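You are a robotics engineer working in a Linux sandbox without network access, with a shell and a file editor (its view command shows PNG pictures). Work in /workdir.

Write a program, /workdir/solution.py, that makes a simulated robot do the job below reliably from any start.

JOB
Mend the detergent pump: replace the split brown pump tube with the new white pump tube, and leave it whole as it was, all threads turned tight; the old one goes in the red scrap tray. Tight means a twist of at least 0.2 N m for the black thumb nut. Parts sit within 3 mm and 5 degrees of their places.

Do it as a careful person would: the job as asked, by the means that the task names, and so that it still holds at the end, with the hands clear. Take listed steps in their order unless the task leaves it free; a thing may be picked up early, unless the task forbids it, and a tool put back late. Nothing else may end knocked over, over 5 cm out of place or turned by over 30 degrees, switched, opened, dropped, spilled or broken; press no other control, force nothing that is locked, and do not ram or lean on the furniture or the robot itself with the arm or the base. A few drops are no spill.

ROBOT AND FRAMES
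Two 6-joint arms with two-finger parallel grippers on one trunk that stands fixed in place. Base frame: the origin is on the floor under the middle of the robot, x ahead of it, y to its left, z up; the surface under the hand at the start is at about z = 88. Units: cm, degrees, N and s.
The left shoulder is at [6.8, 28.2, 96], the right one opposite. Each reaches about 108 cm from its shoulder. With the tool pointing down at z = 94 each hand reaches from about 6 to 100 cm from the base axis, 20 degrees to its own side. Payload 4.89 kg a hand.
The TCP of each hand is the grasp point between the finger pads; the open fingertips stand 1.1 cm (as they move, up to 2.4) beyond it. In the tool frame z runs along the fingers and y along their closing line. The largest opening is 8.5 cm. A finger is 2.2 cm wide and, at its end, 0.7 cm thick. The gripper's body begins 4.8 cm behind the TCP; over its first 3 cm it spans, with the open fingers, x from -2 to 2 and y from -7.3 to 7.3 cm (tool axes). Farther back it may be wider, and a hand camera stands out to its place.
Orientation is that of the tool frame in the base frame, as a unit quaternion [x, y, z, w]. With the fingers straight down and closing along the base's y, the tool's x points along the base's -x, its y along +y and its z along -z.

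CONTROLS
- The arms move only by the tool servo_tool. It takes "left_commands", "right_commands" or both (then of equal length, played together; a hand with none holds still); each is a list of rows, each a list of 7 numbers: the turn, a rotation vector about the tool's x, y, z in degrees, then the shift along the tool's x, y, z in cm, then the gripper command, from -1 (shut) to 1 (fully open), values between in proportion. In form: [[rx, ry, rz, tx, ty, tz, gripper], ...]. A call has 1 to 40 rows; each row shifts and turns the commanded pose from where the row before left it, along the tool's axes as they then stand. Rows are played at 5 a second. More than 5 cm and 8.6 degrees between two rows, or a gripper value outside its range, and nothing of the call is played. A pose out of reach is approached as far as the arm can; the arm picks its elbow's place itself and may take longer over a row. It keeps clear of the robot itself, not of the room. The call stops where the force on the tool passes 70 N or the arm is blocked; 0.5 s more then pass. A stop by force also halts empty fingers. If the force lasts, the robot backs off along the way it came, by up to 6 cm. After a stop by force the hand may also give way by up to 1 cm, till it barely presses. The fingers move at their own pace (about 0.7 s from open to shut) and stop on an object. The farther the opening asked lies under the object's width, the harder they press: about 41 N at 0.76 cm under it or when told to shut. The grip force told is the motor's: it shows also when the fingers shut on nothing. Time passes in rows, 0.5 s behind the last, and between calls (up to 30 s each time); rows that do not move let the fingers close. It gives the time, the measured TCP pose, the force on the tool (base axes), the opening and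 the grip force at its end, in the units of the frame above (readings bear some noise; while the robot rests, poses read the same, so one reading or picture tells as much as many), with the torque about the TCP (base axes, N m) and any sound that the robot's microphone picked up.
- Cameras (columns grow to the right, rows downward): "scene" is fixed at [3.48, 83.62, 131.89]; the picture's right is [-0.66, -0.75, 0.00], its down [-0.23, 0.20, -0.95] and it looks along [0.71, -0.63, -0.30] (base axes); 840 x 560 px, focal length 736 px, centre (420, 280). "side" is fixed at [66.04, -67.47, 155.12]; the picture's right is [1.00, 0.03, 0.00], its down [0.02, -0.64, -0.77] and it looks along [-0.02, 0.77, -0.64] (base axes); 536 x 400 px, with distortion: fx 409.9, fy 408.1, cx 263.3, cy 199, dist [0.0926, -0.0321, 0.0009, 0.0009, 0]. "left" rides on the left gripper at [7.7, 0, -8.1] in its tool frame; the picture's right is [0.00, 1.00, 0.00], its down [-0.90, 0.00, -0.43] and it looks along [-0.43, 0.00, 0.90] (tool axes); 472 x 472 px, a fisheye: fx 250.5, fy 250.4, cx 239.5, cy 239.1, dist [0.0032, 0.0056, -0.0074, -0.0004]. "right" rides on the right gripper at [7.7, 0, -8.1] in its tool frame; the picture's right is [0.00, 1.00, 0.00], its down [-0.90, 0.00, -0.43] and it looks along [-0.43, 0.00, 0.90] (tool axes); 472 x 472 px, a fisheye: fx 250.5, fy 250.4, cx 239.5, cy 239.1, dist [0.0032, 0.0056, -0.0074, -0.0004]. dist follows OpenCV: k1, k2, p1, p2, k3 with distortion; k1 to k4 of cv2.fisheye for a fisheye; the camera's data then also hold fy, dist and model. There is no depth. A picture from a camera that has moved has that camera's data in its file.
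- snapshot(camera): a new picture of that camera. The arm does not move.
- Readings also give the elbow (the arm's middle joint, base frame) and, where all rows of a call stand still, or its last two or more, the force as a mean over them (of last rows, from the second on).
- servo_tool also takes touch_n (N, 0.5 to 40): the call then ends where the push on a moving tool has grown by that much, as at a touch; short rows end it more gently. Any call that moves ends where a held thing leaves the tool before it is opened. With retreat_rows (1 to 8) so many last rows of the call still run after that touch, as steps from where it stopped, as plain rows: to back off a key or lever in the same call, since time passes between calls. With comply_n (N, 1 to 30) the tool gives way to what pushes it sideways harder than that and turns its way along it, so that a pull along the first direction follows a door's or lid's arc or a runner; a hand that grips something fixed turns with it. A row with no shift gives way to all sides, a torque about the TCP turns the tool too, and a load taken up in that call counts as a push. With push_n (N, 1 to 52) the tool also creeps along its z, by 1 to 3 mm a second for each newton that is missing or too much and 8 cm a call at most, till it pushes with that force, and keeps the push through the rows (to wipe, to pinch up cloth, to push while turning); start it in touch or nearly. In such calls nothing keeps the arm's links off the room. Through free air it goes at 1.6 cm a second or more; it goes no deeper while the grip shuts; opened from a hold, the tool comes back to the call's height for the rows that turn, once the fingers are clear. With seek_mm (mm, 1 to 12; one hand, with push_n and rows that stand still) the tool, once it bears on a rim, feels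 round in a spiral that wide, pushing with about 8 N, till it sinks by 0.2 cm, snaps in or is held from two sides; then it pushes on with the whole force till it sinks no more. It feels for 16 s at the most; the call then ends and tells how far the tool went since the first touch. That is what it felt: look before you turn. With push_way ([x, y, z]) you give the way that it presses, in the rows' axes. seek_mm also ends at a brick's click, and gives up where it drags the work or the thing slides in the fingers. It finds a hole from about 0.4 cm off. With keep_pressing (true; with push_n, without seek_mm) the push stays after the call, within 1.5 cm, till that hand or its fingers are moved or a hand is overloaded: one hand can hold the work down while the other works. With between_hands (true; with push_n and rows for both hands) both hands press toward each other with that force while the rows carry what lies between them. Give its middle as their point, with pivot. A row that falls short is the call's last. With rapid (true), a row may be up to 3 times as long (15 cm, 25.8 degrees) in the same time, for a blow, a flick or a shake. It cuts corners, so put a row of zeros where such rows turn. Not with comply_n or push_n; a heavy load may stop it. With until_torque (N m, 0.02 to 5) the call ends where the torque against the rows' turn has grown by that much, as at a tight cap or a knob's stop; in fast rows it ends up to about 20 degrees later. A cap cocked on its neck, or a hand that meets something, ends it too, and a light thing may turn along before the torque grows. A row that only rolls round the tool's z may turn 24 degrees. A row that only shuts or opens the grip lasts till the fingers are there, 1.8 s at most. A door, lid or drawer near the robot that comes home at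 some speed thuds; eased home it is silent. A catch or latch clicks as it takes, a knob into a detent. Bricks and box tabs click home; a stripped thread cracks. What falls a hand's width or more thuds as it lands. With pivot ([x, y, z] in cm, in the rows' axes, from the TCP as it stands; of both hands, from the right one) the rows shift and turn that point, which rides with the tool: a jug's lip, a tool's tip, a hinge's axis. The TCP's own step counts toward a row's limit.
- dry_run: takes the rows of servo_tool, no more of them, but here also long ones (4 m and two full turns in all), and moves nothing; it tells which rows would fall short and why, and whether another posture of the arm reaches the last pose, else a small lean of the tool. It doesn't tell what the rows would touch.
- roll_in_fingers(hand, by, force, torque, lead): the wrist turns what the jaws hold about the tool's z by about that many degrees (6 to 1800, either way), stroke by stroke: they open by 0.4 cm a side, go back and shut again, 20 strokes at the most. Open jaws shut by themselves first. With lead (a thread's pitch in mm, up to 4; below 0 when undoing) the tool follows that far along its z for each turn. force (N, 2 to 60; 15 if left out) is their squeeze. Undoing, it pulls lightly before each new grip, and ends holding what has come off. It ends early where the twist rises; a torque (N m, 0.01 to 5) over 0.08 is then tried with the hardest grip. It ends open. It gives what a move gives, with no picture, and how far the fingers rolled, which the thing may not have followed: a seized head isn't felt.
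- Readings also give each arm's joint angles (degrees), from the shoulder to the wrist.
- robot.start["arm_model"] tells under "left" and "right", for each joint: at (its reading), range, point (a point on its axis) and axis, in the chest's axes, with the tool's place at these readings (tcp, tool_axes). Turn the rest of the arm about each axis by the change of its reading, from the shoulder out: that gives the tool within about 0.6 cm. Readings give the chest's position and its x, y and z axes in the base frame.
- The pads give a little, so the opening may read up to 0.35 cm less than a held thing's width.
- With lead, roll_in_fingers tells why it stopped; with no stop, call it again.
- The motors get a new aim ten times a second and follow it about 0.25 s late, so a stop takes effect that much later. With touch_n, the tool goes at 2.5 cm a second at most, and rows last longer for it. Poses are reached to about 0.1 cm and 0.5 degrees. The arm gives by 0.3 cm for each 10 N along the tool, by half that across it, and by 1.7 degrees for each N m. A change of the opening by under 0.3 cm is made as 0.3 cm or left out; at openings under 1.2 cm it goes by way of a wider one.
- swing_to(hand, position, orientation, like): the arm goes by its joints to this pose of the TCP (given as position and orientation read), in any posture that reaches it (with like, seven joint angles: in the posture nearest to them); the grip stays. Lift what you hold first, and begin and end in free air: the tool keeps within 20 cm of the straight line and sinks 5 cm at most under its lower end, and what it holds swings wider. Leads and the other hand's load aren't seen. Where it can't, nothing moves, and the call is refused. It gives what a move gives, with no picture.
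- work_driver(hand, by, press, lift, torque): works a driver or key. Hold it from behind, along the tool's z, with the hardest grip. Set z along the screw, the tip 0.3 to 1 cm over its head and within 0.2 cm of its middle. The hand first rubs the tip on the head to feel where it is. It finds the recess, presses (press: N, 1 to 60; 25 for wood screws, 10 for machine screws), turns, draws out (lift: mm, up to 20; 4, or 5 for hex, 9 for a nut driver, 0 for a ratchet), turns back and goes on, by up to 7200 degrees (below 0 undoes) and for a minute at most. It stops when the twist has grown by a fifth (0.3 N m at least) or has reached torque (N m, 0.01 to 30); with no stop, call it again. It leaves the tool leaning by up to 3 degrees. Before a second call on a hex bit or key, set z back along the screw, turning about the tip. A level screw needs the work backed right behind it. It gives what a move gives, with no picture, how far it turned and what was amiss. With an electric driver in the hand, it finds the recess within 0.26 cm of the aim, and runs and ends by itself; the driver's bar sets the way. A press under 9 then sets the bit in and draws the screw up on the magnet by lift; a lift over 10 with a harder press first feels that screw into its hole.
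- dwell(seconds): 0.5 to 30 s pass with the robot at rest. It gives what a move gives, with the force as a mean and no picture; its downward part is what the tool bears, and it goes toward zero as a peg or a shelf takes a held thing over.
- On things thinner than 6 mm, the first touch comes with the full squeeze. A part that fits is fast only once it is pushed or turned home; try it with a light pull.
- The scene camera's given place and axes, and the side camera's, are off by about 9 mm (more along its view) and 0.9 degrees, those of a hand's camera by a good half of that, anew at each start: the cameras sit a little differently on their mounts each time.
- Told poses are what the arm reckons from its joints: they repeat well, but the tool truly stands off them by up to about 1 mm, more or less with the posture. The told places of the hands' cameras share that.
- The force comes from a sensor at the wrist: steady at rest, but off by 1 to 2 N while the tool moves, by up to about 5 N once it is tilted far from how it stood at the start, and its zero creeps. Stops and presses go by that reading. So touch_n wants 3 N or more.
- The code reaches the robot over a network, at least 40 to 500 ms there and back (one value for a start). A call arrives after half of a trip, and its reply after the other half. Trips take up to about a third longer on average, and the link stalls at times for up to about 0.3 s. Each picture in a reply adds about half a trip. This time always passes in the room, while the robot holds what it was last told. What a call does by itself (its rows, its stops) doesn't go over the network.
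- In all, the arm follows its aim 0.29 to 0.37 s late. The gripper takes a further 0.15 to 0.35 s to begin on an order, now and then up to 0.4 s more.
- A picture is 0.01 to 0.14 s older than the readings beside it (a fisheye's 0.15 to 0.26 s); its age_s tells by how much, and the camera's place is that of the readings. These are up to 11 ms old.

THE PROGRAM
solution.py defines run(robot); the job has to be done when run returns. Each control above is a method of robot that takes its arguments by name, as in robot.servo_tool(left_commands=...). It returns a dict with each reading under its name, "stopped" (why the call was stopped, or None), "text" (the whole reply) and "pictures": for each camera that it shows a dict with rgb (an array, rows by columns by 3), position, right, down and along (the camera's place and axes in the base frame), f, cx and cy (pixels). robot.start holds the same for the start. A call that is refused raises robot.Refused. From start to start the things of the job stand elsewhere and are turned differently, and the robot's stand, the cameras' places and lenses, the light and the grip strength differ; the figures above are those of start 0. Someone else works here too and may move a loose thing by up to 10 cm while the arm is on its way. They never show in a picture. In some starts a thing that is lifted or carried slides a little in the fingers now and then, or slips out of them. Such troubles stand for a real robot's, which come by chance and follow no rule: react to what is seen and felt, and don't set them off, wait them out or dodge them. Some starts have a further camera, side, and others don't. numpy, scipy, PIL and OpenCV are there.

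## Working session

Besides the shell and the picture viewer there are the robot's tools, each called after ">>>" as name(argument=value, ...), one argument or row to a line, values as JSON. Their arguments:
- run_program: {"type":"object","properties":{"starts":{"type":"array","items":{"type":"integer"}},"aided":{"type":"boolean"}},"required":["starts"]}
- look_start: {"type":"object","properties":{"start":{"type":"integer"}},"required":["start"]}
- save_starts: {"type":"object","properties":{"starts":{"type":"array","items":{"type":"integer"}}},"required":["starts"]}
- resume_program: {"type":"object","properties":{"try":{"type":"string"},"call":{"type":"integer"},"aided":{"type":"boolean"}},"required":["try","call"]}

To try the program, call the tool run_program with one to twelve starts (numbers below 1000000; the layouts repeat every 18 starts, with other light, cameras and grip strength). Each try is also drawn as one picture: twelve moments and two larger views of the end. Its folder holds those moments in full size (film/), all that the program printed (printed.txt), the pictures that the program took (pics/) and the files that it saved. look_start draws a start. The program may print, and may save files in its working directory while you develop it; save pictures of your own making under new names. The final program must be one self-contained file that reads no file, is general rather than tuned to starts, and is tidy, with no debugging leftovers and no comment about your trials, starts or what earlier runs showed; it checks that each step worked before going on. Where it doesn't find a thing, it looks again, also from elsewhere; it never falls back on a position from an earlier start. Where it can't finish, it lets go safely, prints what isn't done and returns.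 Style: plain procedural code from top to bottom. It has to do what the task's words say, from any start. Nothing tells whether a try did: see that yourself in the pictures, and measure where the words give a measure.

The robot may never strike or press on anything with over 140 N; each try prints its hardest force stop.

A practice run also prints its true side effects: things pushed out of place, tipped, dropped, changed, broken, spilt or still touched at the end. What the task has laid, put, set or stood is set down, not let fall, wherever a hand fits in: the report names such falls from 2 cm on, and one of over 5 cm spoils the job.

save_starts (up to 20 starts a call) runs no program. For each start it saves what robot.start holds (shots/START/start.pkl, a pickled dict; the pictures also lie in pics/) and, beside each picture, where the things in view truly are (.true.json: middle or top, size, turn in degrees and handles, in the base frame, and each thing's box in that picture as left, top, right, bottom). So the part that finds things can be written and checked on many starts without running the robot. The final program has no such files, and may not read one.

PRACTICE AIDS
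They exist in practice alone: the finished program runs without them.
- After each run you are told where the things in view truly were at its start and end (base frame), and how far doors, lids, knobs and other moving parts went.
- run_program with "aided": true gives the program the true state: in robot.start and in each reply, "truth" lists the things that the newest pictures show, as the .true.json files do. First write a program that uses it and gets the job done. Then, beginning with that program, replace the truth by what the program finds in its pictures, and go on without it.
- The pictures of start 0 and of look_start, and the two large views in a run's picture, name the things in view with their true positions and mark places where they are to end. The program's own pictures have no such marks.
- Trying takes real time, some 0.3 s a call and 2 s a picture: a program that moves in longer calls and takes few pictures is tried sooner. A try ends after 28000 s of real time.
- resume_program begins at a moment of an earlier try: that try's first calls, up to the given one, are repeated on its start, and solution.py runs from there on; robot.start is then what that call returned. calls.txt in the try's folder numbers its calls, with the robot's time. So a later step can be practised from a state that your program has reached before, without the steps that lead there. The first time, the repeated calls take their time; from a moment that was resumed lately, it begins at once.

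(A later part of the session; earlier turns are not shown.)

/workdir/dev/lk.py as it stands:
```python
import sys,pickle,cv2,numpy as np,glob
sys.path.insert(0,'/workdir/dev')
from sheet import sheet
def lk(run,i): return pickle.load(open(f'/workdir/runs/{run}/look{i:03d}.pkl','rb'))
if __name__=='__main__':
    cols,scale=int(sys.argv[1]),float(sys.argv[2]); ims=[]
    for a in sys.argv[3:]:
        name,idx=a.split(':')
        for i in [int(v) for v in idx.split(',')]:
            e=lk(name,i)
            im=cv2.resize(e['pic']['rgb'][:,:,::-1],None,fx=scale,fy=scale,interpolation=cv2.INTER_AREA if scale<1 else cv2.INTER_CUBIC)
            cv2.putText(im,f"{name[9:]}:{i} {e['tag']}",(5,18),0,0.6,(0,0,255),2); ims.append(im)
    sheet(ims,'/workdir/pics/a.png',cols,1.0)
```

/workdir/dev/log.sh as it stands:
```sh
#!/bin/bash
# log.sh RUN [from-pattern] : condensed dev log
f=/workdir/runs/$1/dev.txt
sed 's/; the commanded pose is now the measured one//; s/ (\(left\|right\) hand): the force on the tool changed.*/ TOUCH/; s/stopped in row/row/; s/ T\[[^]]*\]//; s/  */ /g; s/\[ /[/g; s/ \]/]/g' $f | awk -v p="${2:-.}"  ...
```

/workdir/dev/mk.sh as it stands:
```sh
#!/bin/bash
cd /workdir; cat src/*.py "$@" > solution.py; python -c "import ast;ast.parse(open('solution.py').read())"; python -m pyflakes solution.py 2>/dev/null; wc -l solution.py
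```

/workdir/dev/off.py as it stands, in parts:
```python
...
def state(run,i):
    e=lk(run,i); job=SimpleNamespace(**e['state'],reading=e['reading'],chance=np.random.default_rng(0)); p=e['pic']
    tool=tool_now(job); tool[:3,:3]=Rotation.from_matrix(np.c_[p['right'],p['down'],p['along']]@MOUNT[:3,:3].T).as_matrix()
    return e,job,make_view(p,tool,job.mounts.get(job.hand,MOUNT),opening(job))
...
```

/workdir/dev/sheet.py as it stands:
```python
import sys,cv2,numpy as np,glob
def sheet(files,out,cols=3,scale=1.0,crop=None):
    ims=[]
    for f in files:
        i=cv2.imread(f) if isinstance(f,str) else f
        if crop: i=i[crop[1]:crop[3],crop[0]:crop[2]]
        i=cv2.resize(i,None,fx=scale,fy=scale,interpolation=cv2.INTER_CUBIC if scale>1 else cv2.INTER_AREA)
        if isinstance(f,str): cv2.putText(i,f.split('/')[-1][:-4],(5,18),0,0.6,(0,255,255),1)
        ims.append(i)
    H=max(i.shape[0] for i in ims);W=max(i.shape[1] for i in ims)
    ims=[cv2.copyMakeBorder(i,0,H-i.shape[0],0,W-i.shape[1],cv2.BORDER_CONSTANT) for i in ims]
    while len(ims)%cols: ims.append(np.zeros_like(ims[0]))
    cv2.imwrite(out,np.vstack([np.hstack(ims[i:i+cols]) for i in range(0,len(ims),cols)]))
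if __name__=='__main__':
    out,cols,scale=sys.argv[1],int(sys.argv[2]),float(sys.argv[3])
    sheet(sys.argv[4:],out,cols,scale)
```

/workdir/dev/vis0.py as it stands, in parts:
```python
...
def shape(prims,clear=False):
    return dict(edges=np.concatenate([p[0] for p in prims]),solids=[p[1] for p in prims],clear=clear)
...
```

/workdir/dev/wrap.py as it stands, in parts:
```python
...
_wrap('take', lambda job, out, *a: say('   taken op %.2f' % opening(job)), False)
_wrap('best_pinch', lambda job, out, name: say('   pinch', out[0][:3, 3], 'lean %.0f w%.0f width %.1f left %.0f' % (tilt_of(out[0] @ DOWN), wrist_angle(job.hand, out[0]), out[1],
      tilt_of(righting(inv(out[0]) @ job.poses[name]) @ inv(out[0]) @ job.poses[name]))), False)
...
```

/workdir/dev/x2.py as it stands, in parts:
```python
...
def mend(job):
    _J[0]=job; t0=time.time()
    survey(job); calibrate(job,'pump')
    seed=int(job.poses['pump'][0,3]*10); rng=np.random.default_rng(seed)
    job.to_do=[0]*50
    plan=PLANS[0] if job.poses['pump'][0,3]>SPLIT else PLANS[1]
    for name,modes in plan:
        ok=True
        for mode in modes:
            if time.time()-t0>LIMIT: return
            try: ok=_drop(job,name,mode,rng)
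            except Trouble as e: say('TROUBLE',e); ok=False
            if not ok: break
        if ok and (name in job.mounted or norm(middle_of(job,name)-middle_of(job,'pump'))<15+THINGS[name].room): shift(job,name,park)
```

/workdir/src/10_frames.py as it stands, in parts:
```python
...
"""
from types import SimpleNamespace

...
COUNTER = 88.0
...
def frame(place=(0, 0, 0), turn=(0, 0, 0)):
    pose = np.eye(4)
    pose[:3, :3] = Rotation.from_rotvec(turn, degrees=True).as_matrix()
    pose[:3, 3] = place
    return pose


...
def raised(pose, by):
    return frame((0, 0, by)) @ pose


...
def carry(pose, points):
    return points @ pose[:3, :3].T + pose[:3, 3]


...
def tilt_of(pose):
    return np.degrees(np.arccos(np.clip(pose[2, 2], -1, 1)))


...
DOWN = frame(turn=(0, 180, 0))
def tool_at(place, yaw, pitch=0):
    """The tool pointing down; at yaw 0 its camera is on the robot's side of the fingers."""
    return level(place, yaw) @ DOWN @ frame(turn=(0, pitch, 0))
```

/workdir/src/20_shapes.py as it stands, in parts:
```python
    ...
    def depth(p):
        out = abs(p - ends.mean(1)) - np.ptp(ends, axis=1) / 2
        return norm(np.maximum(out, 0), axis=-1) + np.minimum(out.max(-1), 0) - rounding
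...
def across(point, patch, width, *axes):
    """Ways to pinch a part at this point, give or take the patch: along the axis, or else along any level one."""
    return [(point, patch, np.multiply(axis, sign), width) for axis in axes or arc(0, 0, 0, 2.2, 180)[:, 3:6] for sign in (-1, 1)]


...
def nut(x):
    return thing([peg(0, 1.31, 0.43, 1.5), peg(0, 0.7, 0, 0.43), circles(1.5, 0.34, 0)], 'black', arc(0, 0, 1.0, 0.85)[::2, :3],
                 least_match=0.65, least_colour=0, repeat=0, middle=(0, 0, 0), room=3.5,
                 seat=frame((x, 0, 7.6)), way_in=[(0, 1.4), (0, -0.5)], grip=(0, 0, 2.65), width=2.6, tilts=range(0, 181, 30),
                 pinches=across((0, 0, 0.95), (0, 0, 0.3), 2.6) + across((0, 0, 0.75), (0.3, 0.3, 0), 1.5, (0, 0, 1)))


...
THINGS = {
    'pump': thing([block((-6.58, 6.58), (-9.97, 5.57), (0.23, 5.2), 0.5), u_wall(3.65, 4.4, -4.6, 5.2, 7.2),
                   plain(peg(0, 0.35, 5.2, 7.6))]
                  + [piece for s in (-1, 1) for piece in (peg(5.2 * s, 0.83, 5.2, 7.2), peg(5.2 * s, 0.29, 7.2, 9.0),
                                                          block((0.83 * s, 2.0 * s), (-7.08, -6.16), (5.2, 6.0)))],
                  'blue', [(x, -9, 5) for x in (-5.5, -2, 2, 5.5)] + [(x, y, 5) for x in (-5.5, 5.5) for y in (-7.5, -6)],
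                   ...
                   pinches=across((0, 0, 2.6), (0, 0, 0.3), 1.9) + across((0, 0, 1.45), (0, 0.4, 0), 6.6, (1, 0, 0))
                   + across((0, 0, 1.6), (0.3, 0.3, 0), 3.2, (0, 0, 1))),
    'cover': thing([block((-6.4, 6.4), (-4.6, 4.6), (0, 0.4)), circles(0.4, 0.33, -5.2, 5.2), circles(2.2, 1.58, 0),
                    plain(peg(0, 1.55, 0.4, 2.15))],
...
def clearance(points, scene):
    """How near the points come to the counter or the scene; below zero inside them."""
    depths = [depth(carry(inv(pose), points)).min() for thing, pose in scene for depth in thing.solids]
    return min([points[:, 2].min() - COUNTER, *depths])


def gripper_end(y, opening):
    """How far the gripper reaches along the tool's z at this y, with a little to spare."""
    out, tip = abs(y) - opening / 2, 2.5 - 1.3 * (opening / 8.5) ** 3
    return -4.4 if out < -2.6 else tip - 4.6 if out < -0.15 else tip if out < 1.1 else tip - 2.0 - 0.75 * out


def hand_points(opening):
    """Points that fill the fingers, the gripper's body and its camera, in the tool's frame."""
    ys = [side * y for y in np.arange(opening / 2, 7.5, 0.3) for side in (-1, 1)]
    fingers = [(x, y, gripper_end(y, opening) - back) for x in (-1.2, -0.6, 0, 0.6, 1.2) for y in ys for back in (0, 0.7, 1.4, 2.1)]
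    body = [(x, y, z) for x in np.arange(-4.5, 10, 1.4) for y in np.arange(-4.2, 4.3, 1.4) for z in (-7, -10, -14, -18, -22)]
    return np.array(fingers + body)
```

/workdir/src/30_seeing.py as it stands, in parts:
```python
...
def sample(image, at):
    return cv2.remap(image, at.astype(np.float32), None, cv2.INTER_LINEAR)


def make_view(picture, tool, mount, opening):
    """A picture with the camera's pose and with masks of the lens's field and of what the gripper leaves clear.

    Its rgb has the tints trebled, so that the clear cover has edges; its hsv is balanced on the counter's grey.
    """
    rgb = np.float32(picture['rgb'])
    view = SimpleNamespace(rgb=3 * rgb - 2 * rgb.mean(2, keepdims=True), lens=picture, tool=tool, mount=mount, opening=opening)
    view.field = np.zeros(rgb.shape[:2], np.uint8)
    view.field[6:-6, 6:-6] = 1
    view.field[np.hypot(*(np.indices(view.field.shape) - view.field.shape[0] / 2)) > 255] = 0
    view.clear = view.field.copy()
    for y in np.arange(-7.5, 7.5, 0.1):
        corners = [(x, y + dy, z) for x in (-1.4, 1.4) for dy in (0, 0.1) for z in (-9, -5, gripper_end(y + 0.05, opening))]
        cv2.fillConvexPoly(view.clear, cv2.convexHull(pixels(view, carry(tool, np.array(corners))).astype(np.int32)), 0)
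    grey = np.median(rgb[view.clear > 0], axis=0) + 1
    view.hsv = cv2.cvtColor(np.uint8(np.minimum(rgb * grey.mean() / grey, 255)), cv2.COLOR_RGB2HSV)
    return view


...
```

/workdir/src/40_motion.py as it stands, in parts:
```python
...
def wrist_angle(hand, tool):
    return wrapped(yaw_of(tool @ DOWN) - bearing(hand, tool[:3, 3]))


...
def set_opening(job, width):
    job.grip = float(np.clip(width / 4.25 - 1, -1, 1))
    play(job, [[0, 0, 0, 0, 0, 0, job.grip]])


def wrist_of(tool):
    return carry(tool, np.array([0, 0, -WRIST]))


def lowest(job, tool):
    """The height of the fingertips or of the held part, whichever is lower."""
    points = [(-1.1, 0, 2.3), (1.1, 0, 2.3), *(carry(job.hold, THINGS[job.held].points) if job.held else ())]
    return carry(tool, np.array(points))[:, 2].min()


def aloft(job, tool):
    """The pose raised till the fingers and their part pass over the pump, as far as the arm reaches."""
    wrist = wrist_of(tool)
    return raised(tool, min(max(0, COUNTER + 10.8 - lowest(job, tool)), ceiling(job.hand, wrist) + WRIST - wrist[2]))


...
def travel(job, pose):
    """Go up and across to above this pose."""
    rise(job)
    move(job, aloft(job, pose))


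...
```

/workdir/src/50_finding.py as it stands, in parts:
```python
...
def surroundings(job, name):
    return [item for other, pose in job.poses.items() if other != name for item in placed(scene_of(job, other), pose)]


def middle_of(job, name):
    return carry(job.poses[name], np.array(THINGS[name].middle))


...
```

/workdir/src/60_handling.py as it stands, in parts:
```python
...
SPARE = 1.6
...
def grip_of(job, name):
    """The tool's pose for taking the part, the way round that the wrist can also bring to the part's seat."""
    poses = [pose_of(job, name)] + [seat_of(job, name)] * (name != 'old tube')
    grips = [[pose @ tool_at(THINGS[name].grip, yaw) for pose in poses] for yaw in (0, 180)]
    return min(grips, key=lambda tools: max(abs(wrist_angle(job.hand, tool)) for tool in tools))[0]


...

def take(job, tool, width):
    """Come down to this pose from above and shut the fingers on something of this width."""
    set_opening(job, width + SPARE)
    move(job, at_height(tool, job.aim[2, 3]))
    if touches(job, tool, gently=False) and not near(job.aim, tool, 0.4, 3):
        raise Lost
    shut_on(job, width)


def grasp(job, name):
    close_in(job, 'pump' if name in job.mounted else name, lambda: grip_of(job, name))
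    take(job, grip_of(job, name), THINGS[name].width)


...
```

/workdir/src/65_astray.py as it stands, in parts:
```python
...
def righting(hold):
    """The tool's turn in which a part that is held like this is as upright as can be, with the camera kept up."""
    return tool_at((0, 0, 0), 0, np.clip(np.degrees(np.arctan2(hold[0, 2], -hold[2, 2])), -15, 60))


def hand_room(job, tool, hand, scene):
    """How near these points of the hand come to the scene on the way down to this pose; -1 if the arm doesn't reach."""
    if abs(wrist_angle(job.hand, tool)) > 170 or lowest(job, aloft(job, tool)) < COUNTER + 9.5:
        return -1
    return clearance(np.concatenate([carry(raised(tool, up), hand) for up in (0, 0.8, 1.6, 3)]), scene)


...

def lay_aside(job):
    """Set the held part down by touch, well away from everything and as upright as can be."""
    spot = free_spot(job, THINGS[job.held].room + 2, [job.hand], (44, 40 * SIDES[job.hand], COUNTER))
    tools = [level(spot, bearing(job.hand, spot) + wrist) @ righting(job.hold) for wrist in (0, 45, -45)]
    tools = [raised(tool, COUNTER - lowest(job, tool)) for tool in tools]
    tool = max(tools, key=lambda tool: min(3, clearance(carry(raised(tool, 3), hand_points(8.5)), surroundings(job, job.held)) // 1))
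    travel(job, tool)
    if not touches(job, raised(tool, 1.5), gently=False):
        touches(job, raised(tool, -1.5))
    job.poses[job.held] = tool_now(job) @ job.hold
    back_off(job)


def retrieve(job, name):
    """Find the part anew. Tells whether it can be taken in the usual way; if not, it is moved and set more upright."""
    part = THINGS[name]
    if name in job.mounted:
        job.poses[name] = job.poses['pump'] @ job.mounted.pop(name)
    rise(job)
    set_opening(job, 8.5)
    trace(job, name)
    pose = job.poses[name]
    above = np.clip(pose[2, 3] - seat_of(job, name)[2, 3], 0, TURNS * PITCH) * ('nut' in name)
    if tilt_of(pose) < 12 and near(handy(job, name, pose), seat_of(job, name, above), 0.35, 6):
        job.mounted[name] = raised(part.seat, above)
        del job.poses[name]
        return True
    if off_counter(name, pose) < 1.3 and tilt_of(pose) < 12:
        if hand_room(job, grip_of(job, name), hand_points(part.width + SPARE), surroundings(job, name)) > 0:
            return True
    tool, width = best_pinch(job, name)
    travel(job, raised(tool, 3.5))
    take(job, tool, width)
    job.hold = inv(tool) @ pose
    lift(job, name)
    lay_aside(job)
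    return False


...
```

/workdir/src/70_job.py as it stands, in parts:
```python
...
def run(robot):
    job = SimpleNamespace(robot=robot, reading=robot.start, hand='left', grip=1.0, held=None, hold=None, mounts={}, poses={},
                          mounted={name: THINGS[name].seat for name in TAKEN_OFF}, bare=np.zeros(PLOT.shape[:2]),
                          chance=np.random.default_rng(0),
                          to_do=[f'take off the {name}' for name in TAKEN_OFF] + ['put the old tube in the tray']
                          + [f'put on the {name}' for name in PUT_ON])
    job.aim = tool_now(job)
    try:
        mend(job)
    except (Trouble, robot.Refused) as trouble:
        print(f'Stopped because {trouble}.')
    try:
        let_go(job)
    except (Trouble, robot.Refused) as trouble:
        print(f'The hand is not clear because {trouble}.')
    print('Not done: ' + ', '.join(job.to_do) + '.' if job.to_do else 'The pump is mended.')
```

View /workdir/pics/a.png

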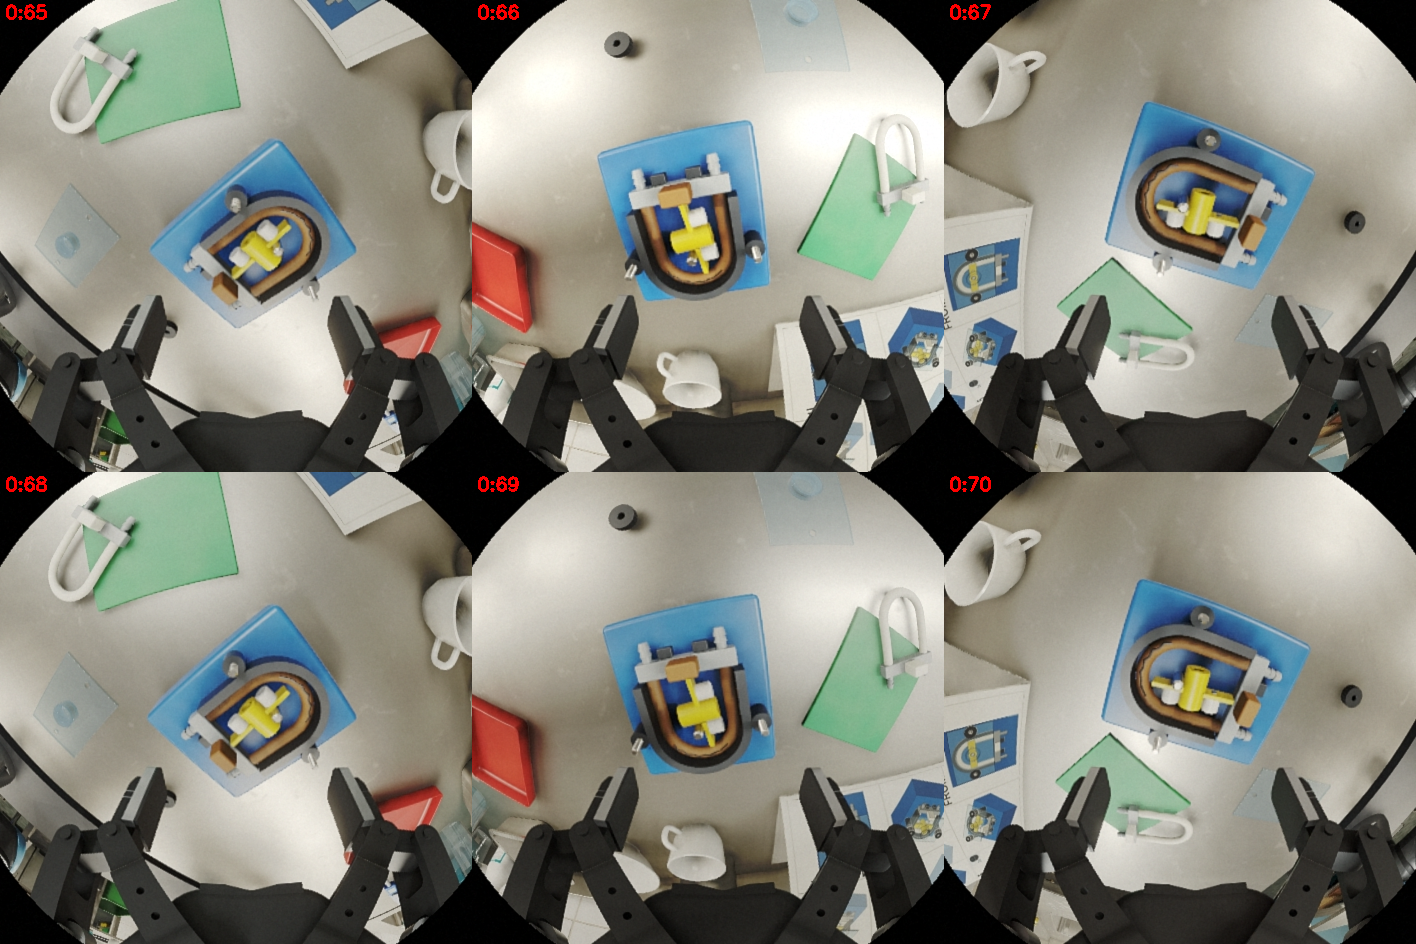

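```bash
cd /workdir; dev/log.sh 021_start23 "DROPPED cover" 200 | grep -v "see pump\|^ look\| TR " | head -60; for r in 016_start* 017_start* 018_start* 019_start*; do :; done; cd runs; grep -l "Lost\|slip\|left the" */dev.txt */printed.txt 2>/dev/null; grep -h -i "left the\|leaves\|slip" */calls.txt */dev.txt | cut -c1-250 | head -20
```

```text
DROPPED cover pump
#144 t313 retrieve cover
 TRACE cover [50.5 18.97 90.75] y-70 m0.81 s1.00 c1.00 ERR [0.03 0.03 -0.07] yaw 0.5 tilt 26.7/26 | 2nd m0.14 c0.98 [50. 4.4 97.6] t58 17.9s
 TRACE cover [50.51 18.93 90.78] y-70 m0.88 s1.00 c1.00 ERR [0.04 -0.01 -0.04] yaw 0.4 tilt 26.3/26 | 2nd m0.09 c1.00 [47.6 28.5 94.2] t58 17.0s
 pinch [50.19 19.76 92.72] lean 24 w108 width 3.2 left 0
 #167 t397 servo {'touch_n': 6} p[50.23, 19.78, 93.29] F[-0.1, -0.1, 0.6] op4.79 row 18 TOUCH
 !! retrieve Lost() tool [50.22 19.76 93.3] op 4.79
#168 t398 retrieve cover
 TRACE cover [50.53 18.92 90.72] y-70 m0.88 s1.00 c1.00 ERR [0.06 -0.02 -0.09] yaw 0.4 tilt 26.2/26 | 2nd m0.10 c1.00 [46.8 30.1 94.7] t59 16.1s
 pinch [50.19 19.82 92.72] lean 26 w108 width 3.2 left 0
 #183 t450 servo {'touch_n': 6} p[50.18, 19.86, 93.21] F[0.2, -0.9, 0.0] op4.79 row 18 TOUCH
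 !! retrieve Lost() tool [50.18 19.84 93.22] op 4.79
#184 t451 retrieve cover
 TRACE cover [50.52 18.94 90.76] y-70 m0.88 s1.00 c1.00 ERR [0.05 -0.11 -0.05] yaw 0.4 tilt 26.2/26 | 2nd m0.12 c1.00 [48.3 28.8 93.9] t65 18.6s
 pinch [50.21 19.81 92.78] lean 23 w135 width 3.2 left 0
 #199 t503 servo {'touch_n': 6} p[50.23, 19.87, 93.25] F[-0.1, -0.3, 0.7] op4.79 row 18 TOUCH
 !! retrieve Lost() tool [50.23 19.85 93.27] op 4.79
#200 t504 retrieve cover
 TRACE cover [50.53 18.96 90.74] y-70 m0.88 s1.00 c1.00 ERR [-0.04 -0.08 -0.08] yaw 0.5 tilt 26.2/26 | 2nd m0.12 c1.00 [48. 28.8 93.8] t60 17.3s
 pinch [50.3 19.72 92.76] lean 22 w-45 width 3.2 left 0
 #215 t561 servo {'touch_n': 6} p[50.29, 19.71, 93.4] F[-0.2, -0.5, 0.6] op4.79 row 18 TOUCH
 !! retrieve Lost() tool [50.29 19.7 93.41] op 4.79
#216 t562 retrieve cover
 TRACE cover [50.55 18.98 90.76] y-70 m0.88 s1.00 c1.00 ERR [-0.02 -0.06 -0.05] yaw 0.5 tilt 26.2/26 | 2nd m0.12 c1.00 [48. 28.6 94.2] t64 19.2s
 pinch [50.11 19.79 93.8] lean 6 w-71 width 3.2 left 0
 taken op 3.11
#234 t622 lay_aside
 #237 t635 servo {'touch_n': 3.5} p[38.99, 47.49, 91.02] F[0.3, -1.1, 1.0] op3.11 row 14 TOUCH
 -> retrieve False
#241 t641 retrieve cover
 TRACE cover [38.5 47.17 87.92] y46 m0.91 s1.00 c1.00 ERR [0.01 -0.03 -0.08] yaw 0.5 tilt 0.4/0 | 2nd m0.26 c1.00 [31.4 54.4 92.6] t55 18.5s
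 -> retrieve True
RECOVERED cover 5 [([38.5, 47.2, 89.1], 46.0, 0)]
#251 t658 pick cover
 see cover [38.48 47.14 87.99] y46 m0.87 s1.00 c1.00 ERR [-0.02 -0.06 -0.01] yaw 0.5 tilt 0.0/0 | 2nd m0.26 c1.00 [41. 50.] 0.3s
 taken op 3.19
DROPPED cover edge
#264 t704 retrieve cover
 TRACE cover [49.37 6.19 91.29] y-30 m0.81 s0.99 c1.00 ERR [0.02 0.03 -0.02] yaw 3.3 tilt 25.7/26 | 2nd m0.16 c1.00 [49.5 7.2 96.5] t63 19.5s
 pinch [48.51 5.87 93.2] lean 26 w55 width 3.2 left 0
 #278 t756 servo {'touch_n': 6} p[48.47, 5.84, 93.67] F[-0.7, -0.3, 1.3] op4.84 row 17 TOUCH
 !! retrieve Lost() tool [48.48 5.85 93.68] op 4.84
#279 t757 retrieve cover
 TRACE cover [49.36 6.19 91.22] y150 m0.86 s0.99 c1.00 ERR [0.01 0.03 -0.08] yaw -176.8 tilt 25.3/26 | 2nd m0.18 c0.99 [49.7 6.1 98.7] t60 18.9s
 pinch [48.61 5.86 93.34] lean 25 w-152 width 3.2 left 0
 #294 t816 servo {'touch_n': 6} p[48.66, 5.89, 93.79] F[-0.3, 0.3, 1.3] op4.84 row 17 TOUCH
 !! retrieve Lost() tool [48.65 5.89 93.81] op 4.84
#295 t817 retrieve cover
 TRACE cover [49.38 6.19 91.21] y150 m0.88 s0.98 c1.00 ERR [0.04 0.03 -0.09] yaw -176.8 tilt 25.1/26 | 2nd m0.17 c0.99 [49.7 6.1 98.7] t60 17.8s
 pinch [48.55 5.88 93.23] lean 25 w46 width 3.2 left 0
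 #310 t866 servo {'touch_n': 6} p[48.57, 5.86, 93.76] F[-0.7, 0.4, 1.3] op4.84 row 17 TOUCH
 !! retrieve Lost() tool [48.57 5.86 93.77] op 4.84
#311 t868 retrieve cover
 TRACE cover [49.37 6.19 91.22] y-30 m0.85 s0.98 c1.00 ERR [0.03 0.03 -0.09] yaw 3.2 tilt 25.2/26 | 2nd m0.14 c0.96 [49. 7.3 97.2] t59 18.2s
 pinch [48.44 5.88 93.13] lean 24 w-152 width 3.2 left 0
 #326 t925 servo {'touch_n': 6} p[48.42, 5.87, 93.72] F[-1.1, 0.0, 1.4] op4.84 row 17 TOUCH
 !! retrieve Lost() tool [48.43 5.87 93.73] op 4.84
#327 t926 retrieve cover
 TRACE cover [49.35 6.18 91.21] y-30 m0.85 s0.98 c1.00 ERR [0.01 0.02 -0.09] yaw 3.2 tilt 25.0/26 | 2nd m0.17 c0.92 [49.3 7.4 98.8] t58 17.0s
 pinch [48.4 5.88 93.1] lean 27 w-152 width 3.2 left 0
017_start5/dev.txt
018_start4/dev.txt
019_start4/dev.txt
020_start1/dev.txt
021_start0/dev.txt
021_start23/dev.txt
      #169 t380 servo {} p[46.95, -3.54, 102.5] F[-0.1, 0.7, -0.5] T[-0.08, 0.0, 0.0] op0.00 heard: thud; stopped in row 1 (left hand): the held thing left the tool; the commanded pose is now the measured one
   !! park Slipped() tool [ 46.95  -3.54 102.5 ] op 0.0
      #126 t314 servo {'touch_n': 6} p[56.98, 19.48, 91.96] F[0.0, -0.1, 0.3] T[0.03, 0.01, 0.01] op0.00 stopped in row 19 (left hand): the held thing left the tool; the commanded pose is now the measured one
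   !! park Slipped() tool [56.97 19.48 91.95] op 0.0
SLIP second nut after 12.8 s from [57.   19.52 89.25] yaw -10 [([56.9, 19.6, 88.7], 148.0, 0), ([55.5, 26.5, 88.7], 156.0, 0)]
      #249 t521 servo {} p[60.38, 12.94, 101.82] F[0.0, 0.2, 0.2] T[0.0, 0.0, -0.02] op0.00 stopped in row 8 (left hand): the held thing left the tool; the commanded pose is now the measured one
   !! pick Slipped() tool [ 60.37  12.94 101.82] op 0.0
SLIP rotor after 37.3 s from [60.36 12.93 98.12] yaw 164 [([60.5, 12.9, 89.6], -169.0, 0)]
      #533 t985 servo {} p[60.01, 21.99, 102.53] F[0.4, 0.1, 0.0] T[0.02, 0.03, 0.0] op0.00 stopped in row 6 (left hand): the held thing left the tool; the commanded pose is now the measured one
SLIP rotor after 2.9 s from [60.02 21.97 98.83] yaw -147 [([59.8, 20.8, 89.6], 164.0, 0)]
      #546 t1004 servo {} p[54.53, 38.94, 101.69] F[0.1, 0.1, 0.4] T[0.02, 0.03, -0.02] op0.00 stopped in row 8 (left hand): the held thing left the tool; the commanded pose is now the measured one
   !! pick Slipped() tool [ 54.53  38.94 101.71] op 0.0
SLIP cover after 22.7 s from [54.53 38.94 98.76] yaw -167 [([54.2, 39.5, 89.1], -159.0, 0)]
      #71 t180 servo {} p[56.45, 22.99, 101.48] F[0.4, -0.1, 0.3] T[0.03, 0.06, -0.02] op0.00 heard: thud; stopped in row 21 (left hand): the held thing left the tool; the commanded pose is now the measured one
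```

```bash
cd /workdir; cp -r src dev/src_v2; python - <<'E'
import re
def sub(f,a,b):
    s=open(f).read(); assert s.count(a)==1,(f,a,s.count(a)); open(f,'w').write(s.replace(a,b))
sub('src/20_shapes.py',"""                   + across((0, 0, 1.6), (0.3, 0.3, 0), 3.2, (0, 0, 1))),""",
"""                   + across((0, 0, 1.6), (0.3, 0.3, 0), 3.2, (0, 0, 1))
                   + across((-1.9, 0, 0.8), (0.3, 0.2, 0), 1.55, (0, 0, 1)) + across((1.9, 0, 0.8), (0.3, 0.2, 0), 1.55, (0, 0, 1))),""")
sub('src/20_shapes.py',"for x in (-1.2, -0.6, 0, 0.6, 1.2) for y in ys","for x in np.linspace(-1.1, 1.1, 5) for y in ys")
sub('src/20_shapes.py','''def gripper_end(y, opening):''','''def relief(scene, centre):
    """A function that tells how far points near this centre can come straight down, with a little to spare all round."""
    plan = centre[:2] + 0.2 * (np.indices((141, 141)).T - 70)
    tops = np.zeros(plan.shape[:2], np.float32)
    for height in np.arange(0, 13, 0.15):
        for thing, pose in scene:
            local = carry(inv(pose), np.dstack([plan, 0 * tops + COUNTER + height]))
            tops[np.min([depth(local) for depth in thing.solids], axis=0) < 0.12] = height
    return lambda points: (points[:, 2] - COUNTER - sample(tops, (points[None, :, :2] - plan[0, 0]) / 0.2)).min()


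def gripper_end(y, opening):''')
s=open('src/65_astray.py').read()
a=s.index('def hand_room'); b=s.index('def lay_aside')
s=s[:a]+'''def workable(job, tool):
    """Whether the arm can bring the tool to this pose from above, and keeps off the things behind the pump."""
    return (abs(wrist_angle(job.hand, tool)) < 170 and lowest(job, aloft(job, tool)) > COUNTER + 9.5
            and wrist_of(tool)[0] < max(tool[0, 3], job.poses['pump'][0, 3]) + 3)


def pinches_on(job, name):
    """Poses of the tool that would hold the part as it lies, each with the width there and the opening to come with.

    Firm ones that set it upright come first; the more pinches have failed, the more is left to chance.
    """
    pose, options = job.poses[name], []
    for point, patch, axis, width in THINGS[name].pinches:
        x, y, z = pose[:3, :3] @ axis
        square = tool_at((0, 0, 0), np.degrees(np.arctan2(-x, y))) @ frame(turn=(-np.degrees(np.arcsin(np.clip(z, -1, 1))), 0, 0))
        whim = job.chance.uniform(0, 40 * job.misses)
        for _ in range(250 if abs(z) < 0.5 else 0):
            pitch, aside, deep = job.chance.uniform((-30, -0.8, 0.3), (30, 0.8, 1.6))
            spare = job.chance.choice([0.8, 1.2, SPARE])
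            tool = (frame(carry(pose, point + patch * job.chance.uniform(-1, 1, 3))) @ square @ frame(turn=(0, pitch, 0))
                    @ frame((aside, 0, deep - gripper_end(width / 2, width))))
            hold = inv(tool) @ pose
            cost = tilt_of(righting(hold) @ hold) + 0.3 * tilt_of(tool @ DOWN) + 10 * (abs(aside) - deep - spare) + width + whim
            options.append((cost, tool, width, width + spare))
    return [option[1:] for option in sorted(options, key=lambda option: option[0])]


def best_pinch(job, name):
    """The first pinch that has room, or else the least cramped one, of those that let the part be set down gently."""
    part, pose = THINGS[name], job.poses[name]
    scene = surroundings(job, name) + [(part, pose)]
    headroom, best, best_room = relief(scene, middle_of(job, name)), None, -1
    for tool, width, wide in pinches_on(job, name):
        room, upright, shut = headroom(carry(tool, hand_points(wide))), righting(inv(tool) @ pose), hand_points(width + 0.3)
        if room > best_room and workable(job, tool):
            fall = carry(upright @ inv(tool) @ pose, part.points)[:, 2].min() - carry(upright, shut)[:, 2].min()
            if fall < 0.7 and clearance(carry(tool, shut), scene) > -0.1:
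                best, best_room = (tool, width, wide), room
                if room > 0:
                    break
    if not best:
        raise Lost
    return best


'''+s[b:]
s=s.replace('''        if hand_room(job, grip_of(job, name), hand_points(part.width + SPARE), surroundings(job, name)) > 0:
            return True
    tool, width = best_pinch(job, name)
    travel(job, raised(tool, 3.5))
    take(job, tool, width)
    job.hold = inv(tool) @ pose
''','''        if relief(surroundings(job, name), middle_of(job, name))(carry(grip_of(job, name), hand_points(part.width + SPARE))) > -0.1:
            return True
    tool, width, wide = best_pinch(job, name)
    job.misses += 1
    travel(job, raised(tool, 3.5))
    take(job, tool, width, wide)
    job.hold, job.misses = inv(job.aim) @ pose, 0
''')
open('src/65_astray.py','w').write(s)
sub('src/60_handling.py','''def take(job, tool, width):
    """Come down to this pose from above and shut the fingers on something of this width."""
    set_opening(job, width + SPARE)''','''def take(job, tool, width, wide):
    """Come down to this pose with the fingers so wide, and shut them on something of this width."""
    set_opening(job, wide)''')
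sub('src/60_handling.py',"take(job, grip_of(job, name), THINGS[name].width)","take(job, grip_of(job, name), THINGS[name].width, THINGS[name].width + SPARE)")
sub('src/70_job.py',"chance=np.random.default_rng(0),","chance=np.random.default_rng(0), misses=0,")
sub('src/20_shapes.py',"def hand_points(opening):","@cache\ndef hand_points(opening):")
sub('src/10_frames.py',"from types import","from functools import cache\nfrom types import")
E
cat dev/vt.py | head -30; python --version
cat > dev/p1.py <<'E'
import sys; sys.path.insert(0,'/workdir/dev')
from off import *
def plan(run,i,name,n=1):
    # state after trace is in the look following
    e,job,v=state(run,i)
    for m in range(n):
        job.misses=m; t=time.time()
        try: tool,w,wide=best_pinch(job,name)
        except Lost: print('none'); continue
        pose=job.poses[name]; hr=relief(surroundings(job,name)+[(THINGS[name],pose)],middle_of(job,name))
        hold=inv(tool)@pose
        print(run,i,name,'tilt %.0f'%tilt_of(pose),tool[:3,3].round(2),'lean %.0f width %.2f wide %.2f room %.2f left %.0f'%(tilt_of(tool@DOWN),w,wide,hr(carry(tool,hand_points(wide))),tilt_of(righting(hold)@hold)),'tip in part',carry(inv(hold),np.array([0,0,2.4])).round(2),'%.1fs'%(time.time()-t))
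if __name__=='__main__':
    plan('021_start0',68,'rotor',4); plan('021_start0',80,'rotor',2)
    import re
    L=open('/workdir/runs/021_start23/dev.txt').read()
    print(re.findall(r'TR (\d+) (\S+)',L))
E
python dev/p1.py
```

```text
import sys,time,glob; sys.path.insert(0,'/workdir/dev')
exec(''.join(open(f).read() for f in sorted(glob.glob('/workdir/src/[1-9]*.py'))))
from lg import load
from sheet import sheet
np.set_printoptions(precision=2,suppress=True,linewidth=200)
I=np.eye(4)
def view_of(e,K=I):
    pic=e['pic']; h=e['cam']
    C=np.eye(4); C[:3,:3]=Rotation.from_matrix(np.stack([pic['right'],pic['down'],pic['along']],1)).as_matrix()
    T=C@inv(MOUNT); T[:3,3]=e['reading'][h+'_position']
    return make_view(pic,T,MOUNT@K,e['reading'][h+'_opening'])
def tr(e,name,dy=0,dz=0):
    t=[t for t in e['truth'] if t['name']==name and 'centre' in t]
    return level(t[0]['centre'],t[0]['yaw'])@frame((0,-dy,-dz)) if t else None
def overlay(view,scene=None,pose=None,others=(),sc=2,size=None,tag='',mask=False):
    im=cv2.resize(view.lens['rgb'][:,:,::-1].copy(),None,fx=sc,fy=sc,interpolation=cv2.INTER_CUBIC)
    if mask:
        cs,_=cv2.findContours(cv2.resize(view.clear,None,fx=sc,fy=sc,interpolation=0),cv2.RETR_LIST,cv2.CHAIN_APPROX_SIMPLE); cv2.drawContours(im,cs,-1,(255,0,255),1)
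    if scene:
        eye=camera_of(view)[:3,3]; E=edges_of(scene); P,_=outline(E,pose,eye)
        E=E[~hidden(P,eye,placed(scene,pose)+list(others))&in_picture(view,P)]
        if len(E):
          at,n=seen_edges(view,E,pose); off=nearest_edge(view,at,n,2)
          for p,nn,o in zip(at,n,off):
            q=(p+.5)*sc-.5; t=nn[::-1]*[1,-1]*sc*.6
            cv2.line(im,tuple(int(round(v*16)) for v in q-t),tuple(int(round(v*16)) for v in q+t),(0,255,0) if abs(o)<1.2 else (0,0,255),1,cv2.LINE_AA,4)
          if size:
            c=(at.max(0)+at.min(0))/2; h=np.ptp(at,axis=0).max()/2+12; b=(np.clip([*(c-h),*(c+h)],0,472)*sc).astype(int)
            im=im[b[1]:b[3],b[0]:b[2]]
    if size: im=cv2.resize(im,(size,size),interpolation=cv2.INTER_AREA)
Python 3.13.15
021_start0 68 rotor tilt 90 [68.98 14.6  96.42] lean 13 width 1.90 wide 3.50 room -0.12 left 88 tip in part [ 0.01 -0.07  3.67] 4.5s
none
none
none
021_start0 80 rotor tilt 90 [65.68 16.32 96.43] lean 18 width 1.55 wide 2.75 room -0.70 left 90 tip in part [-1.91 -0.13  0.8 ] 5.0s
none
[('18', 'cover'), ('21', 'cover'), ('24', 'cover'), ('27', 'cover'), ('30', 'cover'), ('33', 'cover'), ('36', 'cover'), ('40', 'cover'), ('43', 'cover'), ('46', 'cover'), ('49', 'cover'), ('52', 'cover'), ('55', 'cover'), ('58', 'cover'), ('62', 'cover'), ('65', 'cover'), ('72', 'old_tube'), ('75', 'old_tube'), ('78', 'old_tube')]
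```

```bash
cd /workdir; python - <<'E'
import sys; sys.path.insert(0,'/workdir/dev')
from off import *
e,job,v=state('021_start0',68); job.misses=0
name='rotor'; pose=job.poses[name]; part=THINGS[name]
print((inv(job.poses['pump'])@pose).round(2))
scene=surroundings(job,name)+[(part,pose)]; hr=relief(scene,middle_of(job,name))
import collections
D=collections.defaultdict(list)
for tool,w,wide in pinches_on(job,name):
    up=righting(inv(tool)@pose); shut=hand_points(w+.3)
    fall = carry(up @ inv(tool) @ pose, part.points)[:, 2].min() - carry(up, shut)[:, 2].min()
    D[w].append((hr(carry(tool,hand_points(wide))),workable(job,tool),fall,clearance(carry(tool,shut),scene),wide-w,tool[2,3],tilt_of(tool@DOWN)))
for w,l in D.items():
    l=np.array(sorted(l,reverse=True)); print(w,len(l)); print(l[:6])
E
python - <<'E'
import cv2
im=cv2.imread('/workdir/start0/pics/000_scene.png'); print(im.shape)
import sys; sys.path.insert(0,'/workdir/dev')
from lk import lk
a=lk('021_start0',66)['pic']['rgb'][:,:,::-1]
c=cv2.resize(a[270:472,0:236],None,fx=3,fy=3,interpolation=cv2.INTER_CUBIC)
c=cv2.convertScaleAbs(c,alpha=1.6)
cv2.imwrite('/workdir/pics/a.png',c)
E
```

```text
[[-0.11 -0.01  0.99 -1.88]
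 [ 0.99  0.05  0.11 -1.53]
 [-0.05  1.    0.    6.14]
 [ 0.    0.    0.    1.  ]]
1.9 3500
[[-0.12  1.   -0.66 -0.1   1.6  96.42 13.22]
 [-0.28  1.   -1.96 -0.2   1.6  96.25 20.98]
 [-0.35  1.   -1.88 -0.28  1.6  96.36 24.49]
 [-0.43  1.   -1.41 -0.25  1.6  96.09 13.02]
 [-0.61  1.   -1.77 -0.31  1.6  96.02 20.58]
 [-0.69  1.   -0.94 -0.24  1.6  95.85  6.81]]
6.6 500
[[-1.86  1.   -1.01 -0.53  1.6  96.18 13.34]
 [-1.95  1.   -1.17 -0.49  1.6  96.07 11.99]
 [-1.98  1.   -0.55 -0.48  1.6  95.9   7.22]
 [-1.98  1.   -1.05 -0.55  1.6  95.74 22.31]
 [-1.99  1.   -0.16 -0.5   1.6  95.81 10.55]
 [-2.    1.   -1.2  -0.51  1.6  95.82  6.08]]
1.55 1000
[[-0.36  1.   -0.29 -0.22  1.6  96.6   4.16]
 [-0.4   0.   -0.98 -0.26  1.6  96.57 27.31]
 [-0.41  1.   -0.61 -0.28  1.2  96.5  10.3 ]
 [-0.44  1.   -1.72 -0.17  0.8  96.56 26.38]
 [-0.49  1.   -1.01 -0.38  1.2  96.59 22.19]
 [-0.51  0.   -0.73 -0.28  1.2  96.47 20.65]]
3.2 500
[[-0.3   1.   -2.17 -0.31  1.2  96.45  7.43]
 [-0.32  1.   -2.01 -0.3   1.2  96.46  5.7 ]
 [-0.32  1.   -1.32 -0.42  1.2  96.45  8.98]
 [-0.34  1.   -2.   -0.4   0.8  96.42  5.78]
 [-0.34  0.   -2.07 -0.42  1.2  96.52 28.27]
 [-0.4   1.   -1.88 -0.49  1.2  96.23  0.18]]
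(560, 840, 3)
```

View /workdir/pics/a.png

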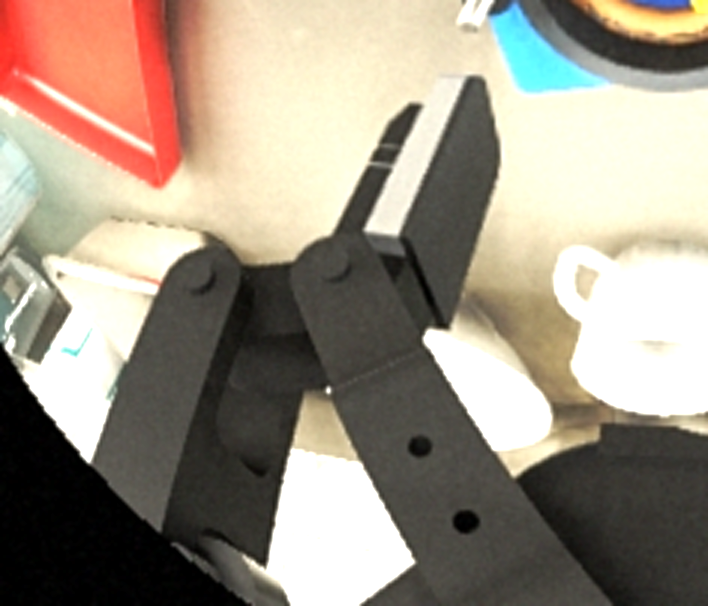

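```bash
cd /workdir; python - <<'E'
def sub(f,a,b):
    s=open(f).read(); assert s.count(a)==1,(f,a,s.count(a)); open(f,'w').write(s.replace(a,b))
s=open('src/20_shapes.py').read()
a=s.index('def gripper_end')
s=s[:a]+'''def fingertip(opening):
    """How far the fingertips stand beyond the TCP."""
    return 2.35 - 1.3 * (opening / 8.5) ** 3


@cache
def hand_points(opening):
    """Points that fill the fingers, the gripper's body and its camera, in the tool's frame."""
    profile = [(0, 0), (0.35, 0), (0.7, 0), (1.0, 1), (1.35, 1.2), *((out, 2.3 + 0.7 * out) for out in np.arange(1.7, 4, 0.4))]
    fingers = [(x, side * (opening / 2 + out), fingertip(opening) - back - more)
               for x in np.linspace(-1.1, 1.1, 5) for side in (-1, 1) for out, back in profile for more in np.arange(0, 2.5, 0.4)]
    body = [(x, y, z) for x in np.arange(-4.5, 10, 1.4) for y in np.arange(-4.2, 4.3, 1.4) for z in (-7, -10, -14, -18, -22)]
    return np.array(fingers + body)


'''
open('src/20_shapes.py','w').write(s)
sub('src/30_seeing.py','''def make_view(picture''','''def gripper_end(y, opening):
    """How far along the tool's z the gripper hides the view at this y, with a little to spare."""
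    out, tip = abs(y) - opening / 2, fingertip(opening) + 0.15
    return -4.4 if out < -2.6 else tip - 4.6 if out < -0.15 else tip if out < 1.1 else tip - 2.0 - 0.75 * out


def make_view(picture''')
sub('src/20_shapes.py',"across((0, 0, 1.6), (0.3, 0.3, 0), 3.2","across((0, 0, 1.6), (0.6, 0.6, 0), 3.2")
sub('src/20_shapes.py',"across((-1.9, 0, 0.8), (0.3, 0.2, 0), 1.55, (0, 0, 1)) + across((1.9, 0, 0.8), (0.3, 0.2, 0), 1.55","across((-1.8, 0, 0.8), (0.4, 0.4, 0), 1.55, (0, 0, 1)) + across((1.8, 0, 0.8), (0.4, 0.4, 0), 1.55")
sub('src/20_shapes.py',"across((0, 0, 0.75), (0.3, 0.3, 0), 1.5","across((0, 0, 0.75), (0.4, 0.4, 0), 1.5")
sub('src/65_astray.py','''        for _ in range(250 if abs(z) < 0.5 else 0):
            pitch, aside, deep = job.chance.uniform((-30, -0.8, 0.3), (30, 0.8, 1.6))
            spare = job.chance.choice([0.8, 1.2, SPARE])
            tool = (frame(carry(pose, point + patch * job.chance.uniform(-1, 1, 3))) @ square @ frame(turn=(0, pitch, 0))
                    @ frame((aside, 0, deep - gripper_end(width / 2, width))))
            hold = inv(tool) @ pose
            cost = tilt_of(righting(hold) @ hold) + 0.3 * tilt_of(tool @ DOWN) + 10 * (abs(aside) - deep - spare) + width + whim
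            options.append((cost, tool, width, width + spare))
''','''        for _ in range(150 if abs(z) < 0.5 else 0):
            pitch, spare = np.clip(job.chance.normal(0, 20), -30, 30), job.chance.choice([0.8, 1.2, SPARE])
            aside, off = job.chance.uniform(-0.8, 0.8), patch * job.chance.uniform(-1, 1, 3)
            tool = frame(carry(pose, point + off)) @ square @ frame(turn=(0, pitch, 0)) @ frame((aside, 0, -fingertip(width)))
            hold = inv(tool) @ pose
            cost = tilt_of(righting(hold) @ hold) + 0.3 * tilt_of(tool @ DOWN) + 10 * (abs(aside) + norm(off) - spare) + width + whim
            options += [(cost - 15 * deep, tool @ frame((0, 0, deep)), width, width + spare) for deep in (0.3, 0.6, 1, 1.4)]
''')
E
cat >> dev/p1.py <<'E'
    plan('021_start23',24,'cover',2); plan('021_start23',46,'cover',2); plan('021_start23',62,'cover',1)
    L=open('/workdir/runs/021_start0/dev.txt').read()
    print(re.findall(r'TR (\d+) (\S+)',L))
E
python dev/p1.py
```

```text
021_start0 68 rotor tilt 90 [68.86 16.12 96.52] lean 3 width 3.20 wide 4.80 room 0.05 left 90 tip in part [-0.09 -0.03  1.6 ] 5.0s
021_start0 68 rotor tilt 90 [68.92 16.13 96.65] lean 10 width 3.20 wide 4.80 room 0.08 left 90 tip in part [0.48 0.16 1.6 ] 5.2s
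021_start0 68 rotor tilt 90 [68.51 16.07 96.61] lean 1 width 3.20 wide 4.80 room 0.18 left 90 tip in part [-0.3   0.05  1.6 ] 5.1s
021_start0 68 rotor tilt 90 [69.07 16.15 96.73] lean 5 width 3.20 wide 4.80 room 0.09 left 90 tip in part [0.41 0.21 1.6 ] 5.0s
021_start0 80 rotor tilt 90 [68.48 16.06 96.6 ] lean 3 width 3.20 wide 4.40 room 0.06 left 90 tip in part [-0.11  0.03  1.6 ] 5.3s
021_start0 80 rotor tilt 90 [68.52 16.07 96.68] lean 6 width 3.20 wide 4.40 room 0.10 left 90 tip in part [0.31 0.15 1.6 ] 5.3s
[('18', 'cover'), ('21', 'cover'), ('24', 'cover'), ('27', 'cover'), ('30', 'cover'), ('33', 'cover'), ('36', 'cover'), ('40', 'cover'), ('43', 'cover'), ('46', 'cover'), ('49', 'cover'), ('52', 'cover'), ('55', 'cover'), ('58', 'cover'), ('62', 'cover'), ('65', 'cover'), ('72', 'old_tube'), ('75', 'old_tube'), ('78', 'old_tube')]
021_start23 24 cover tilt 26 [50.15 19.84 93.47] lean 12 width 3.20 wide 4.80 room 0.06 left 0 tip in part [-0.29  0.02  0.52] 5.1s
021_start23 24 cover tilt 26 [49.9  19.92 93.3 ] lean 25 width 3.20 wide 4.80 room 0.07 left 0 tip in part [-0.01  0.03  0.38] 4.9s
021_start23 46 cover tilt 25 [48.37  5.78 93.64] lean 23 width 3.20 wide 4.80 room 0.01 left 0 tip in part [-0.03 -0.01  0.24] 5.2s
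021_start23 46 cover tilt 25 [48.35  6.07 93.86] lean 18 width 3.20 wide 4.80 room 0.02 left 0 tip in part [ 0.03 -0.33  0.5 ] 4.9s
021_start23 62 cover tilt 6 [ 59.3   16.55 102.21] lean 6 width 3.20 wide 4.80 room 0.04 left 0 tip in part [ 0.01 -0.    0.26] 4.7s
[('12', 'first_nut'), ('15', 'first_nut'), ('18', 'first_nut'), ('21', 'first_nut'), ('24', 'first_nut'), ('27', 'first_nut'), ('30', 'first_nut'), ('33', 'first_nut'), ('36', 'first_nut'), ('39', 'first_nut'), ('42', 'first_nut'), ('45', 'first_nut'), ('48', 'first_nut'), ('58', 'rotor'), ('61', 'rotor'), ('65', 'rotor'), ('68', 'rotor'), ('71', 'rotor'), ('74', 'rotor'), ('77', 'rotor'), ('80', 'rotor'), ('83', 'rotor')]
```

```bash
cd /workdir; sed -i 's/clearance(carry(tool, shut), scene) > -0.1:/clearance(carry(tool, shut), scene) > 0:/' src/65_astray.py; python dev/p1.py 2>&1 | grep -v "^\[" | head -9; sed -i "s/'lean %.0f w%.0f width %.1f left %.0f' % (tilt_of(out\[0\] @ DOWN), wrist_angle(job.hand, out\[0\]), out\[1\],/'lean %.0f w%.0f width %.1f wide %.1f left %.0f' % (tilt_of(out[0] @ DOWN), wrist_angle(job.hand, out[0]), out[1], out[2],/" dev/wrap.py; sed -i "s/job.to_do=\[0\]\*50/job.to_do=['x']*50/" dev/x2.py; dev/mk.sh dev/wrap.py
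```

```text
021_start0 68 rotor tilt 90 [68.32 16.05 96.63] lean 7 width 3.20 wide 4.80 room 0.09 left 90 tip in part [-0.21  0.09  1.6 ] 5.5s
021_start0 68 rotor tilt 90 [68.92 16.13 96.65] lean 10 width 3.20 wide 4.80 room 0.08 left 90 tip in part [0.48 0.16 1.6 ] 5.2s
021_start0 68 rotor tilt 90 [68.51 16.07 96.61] lean 1 width 3.20 wide 4.80 room 0.18 left 90 tip in part [-0.3   0.05  1.6 ] 5.2s
021_start0 68 rotor tilt 90 [69.07 16.15 96.73] lean 5 width 3.20 wide 4.80 room 0.09 left 90 tip in part [0.41 0.21 1.6 ] 5.2s
021_start0 80 rotor tilt 90 [67.95 15.96 96.65] lean 7 width 3.20 wide 4.80 room 0.10 left 90 tip in part [-0.21  0.09  1.6 ] 5.9s
021_start0 80 rotor tilt 90 [68.52 16.07 96.68] lean 6 width 3.20 wide 4.40 room 0.10 left 90 tip in part [0.31 0.15 1.6 ] 5.3s
021_start23 24 cover tilt 26 [50.14 19.83 93.58] lean 3 width 3.20 wide 4.80 room 0.08 left 0 tip in part [-0.76  0.06  0.83] 5.8s
021_start23 24 cover tilt 26 [49.88 20.   93.45] lean 24 width 3.20 wide 4.80 room 0.17 left 0 tip in part [-0.09  0.23  0.58] 4.7s
021_start23 46 cover tilt 25 [48.62  5.91 94.11] lean 3 width 3.20 wide 4.80 room 0.11 left 0 tip in part [-0.25 -0.29  0.72] 5.1s
1325 solution.py
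```

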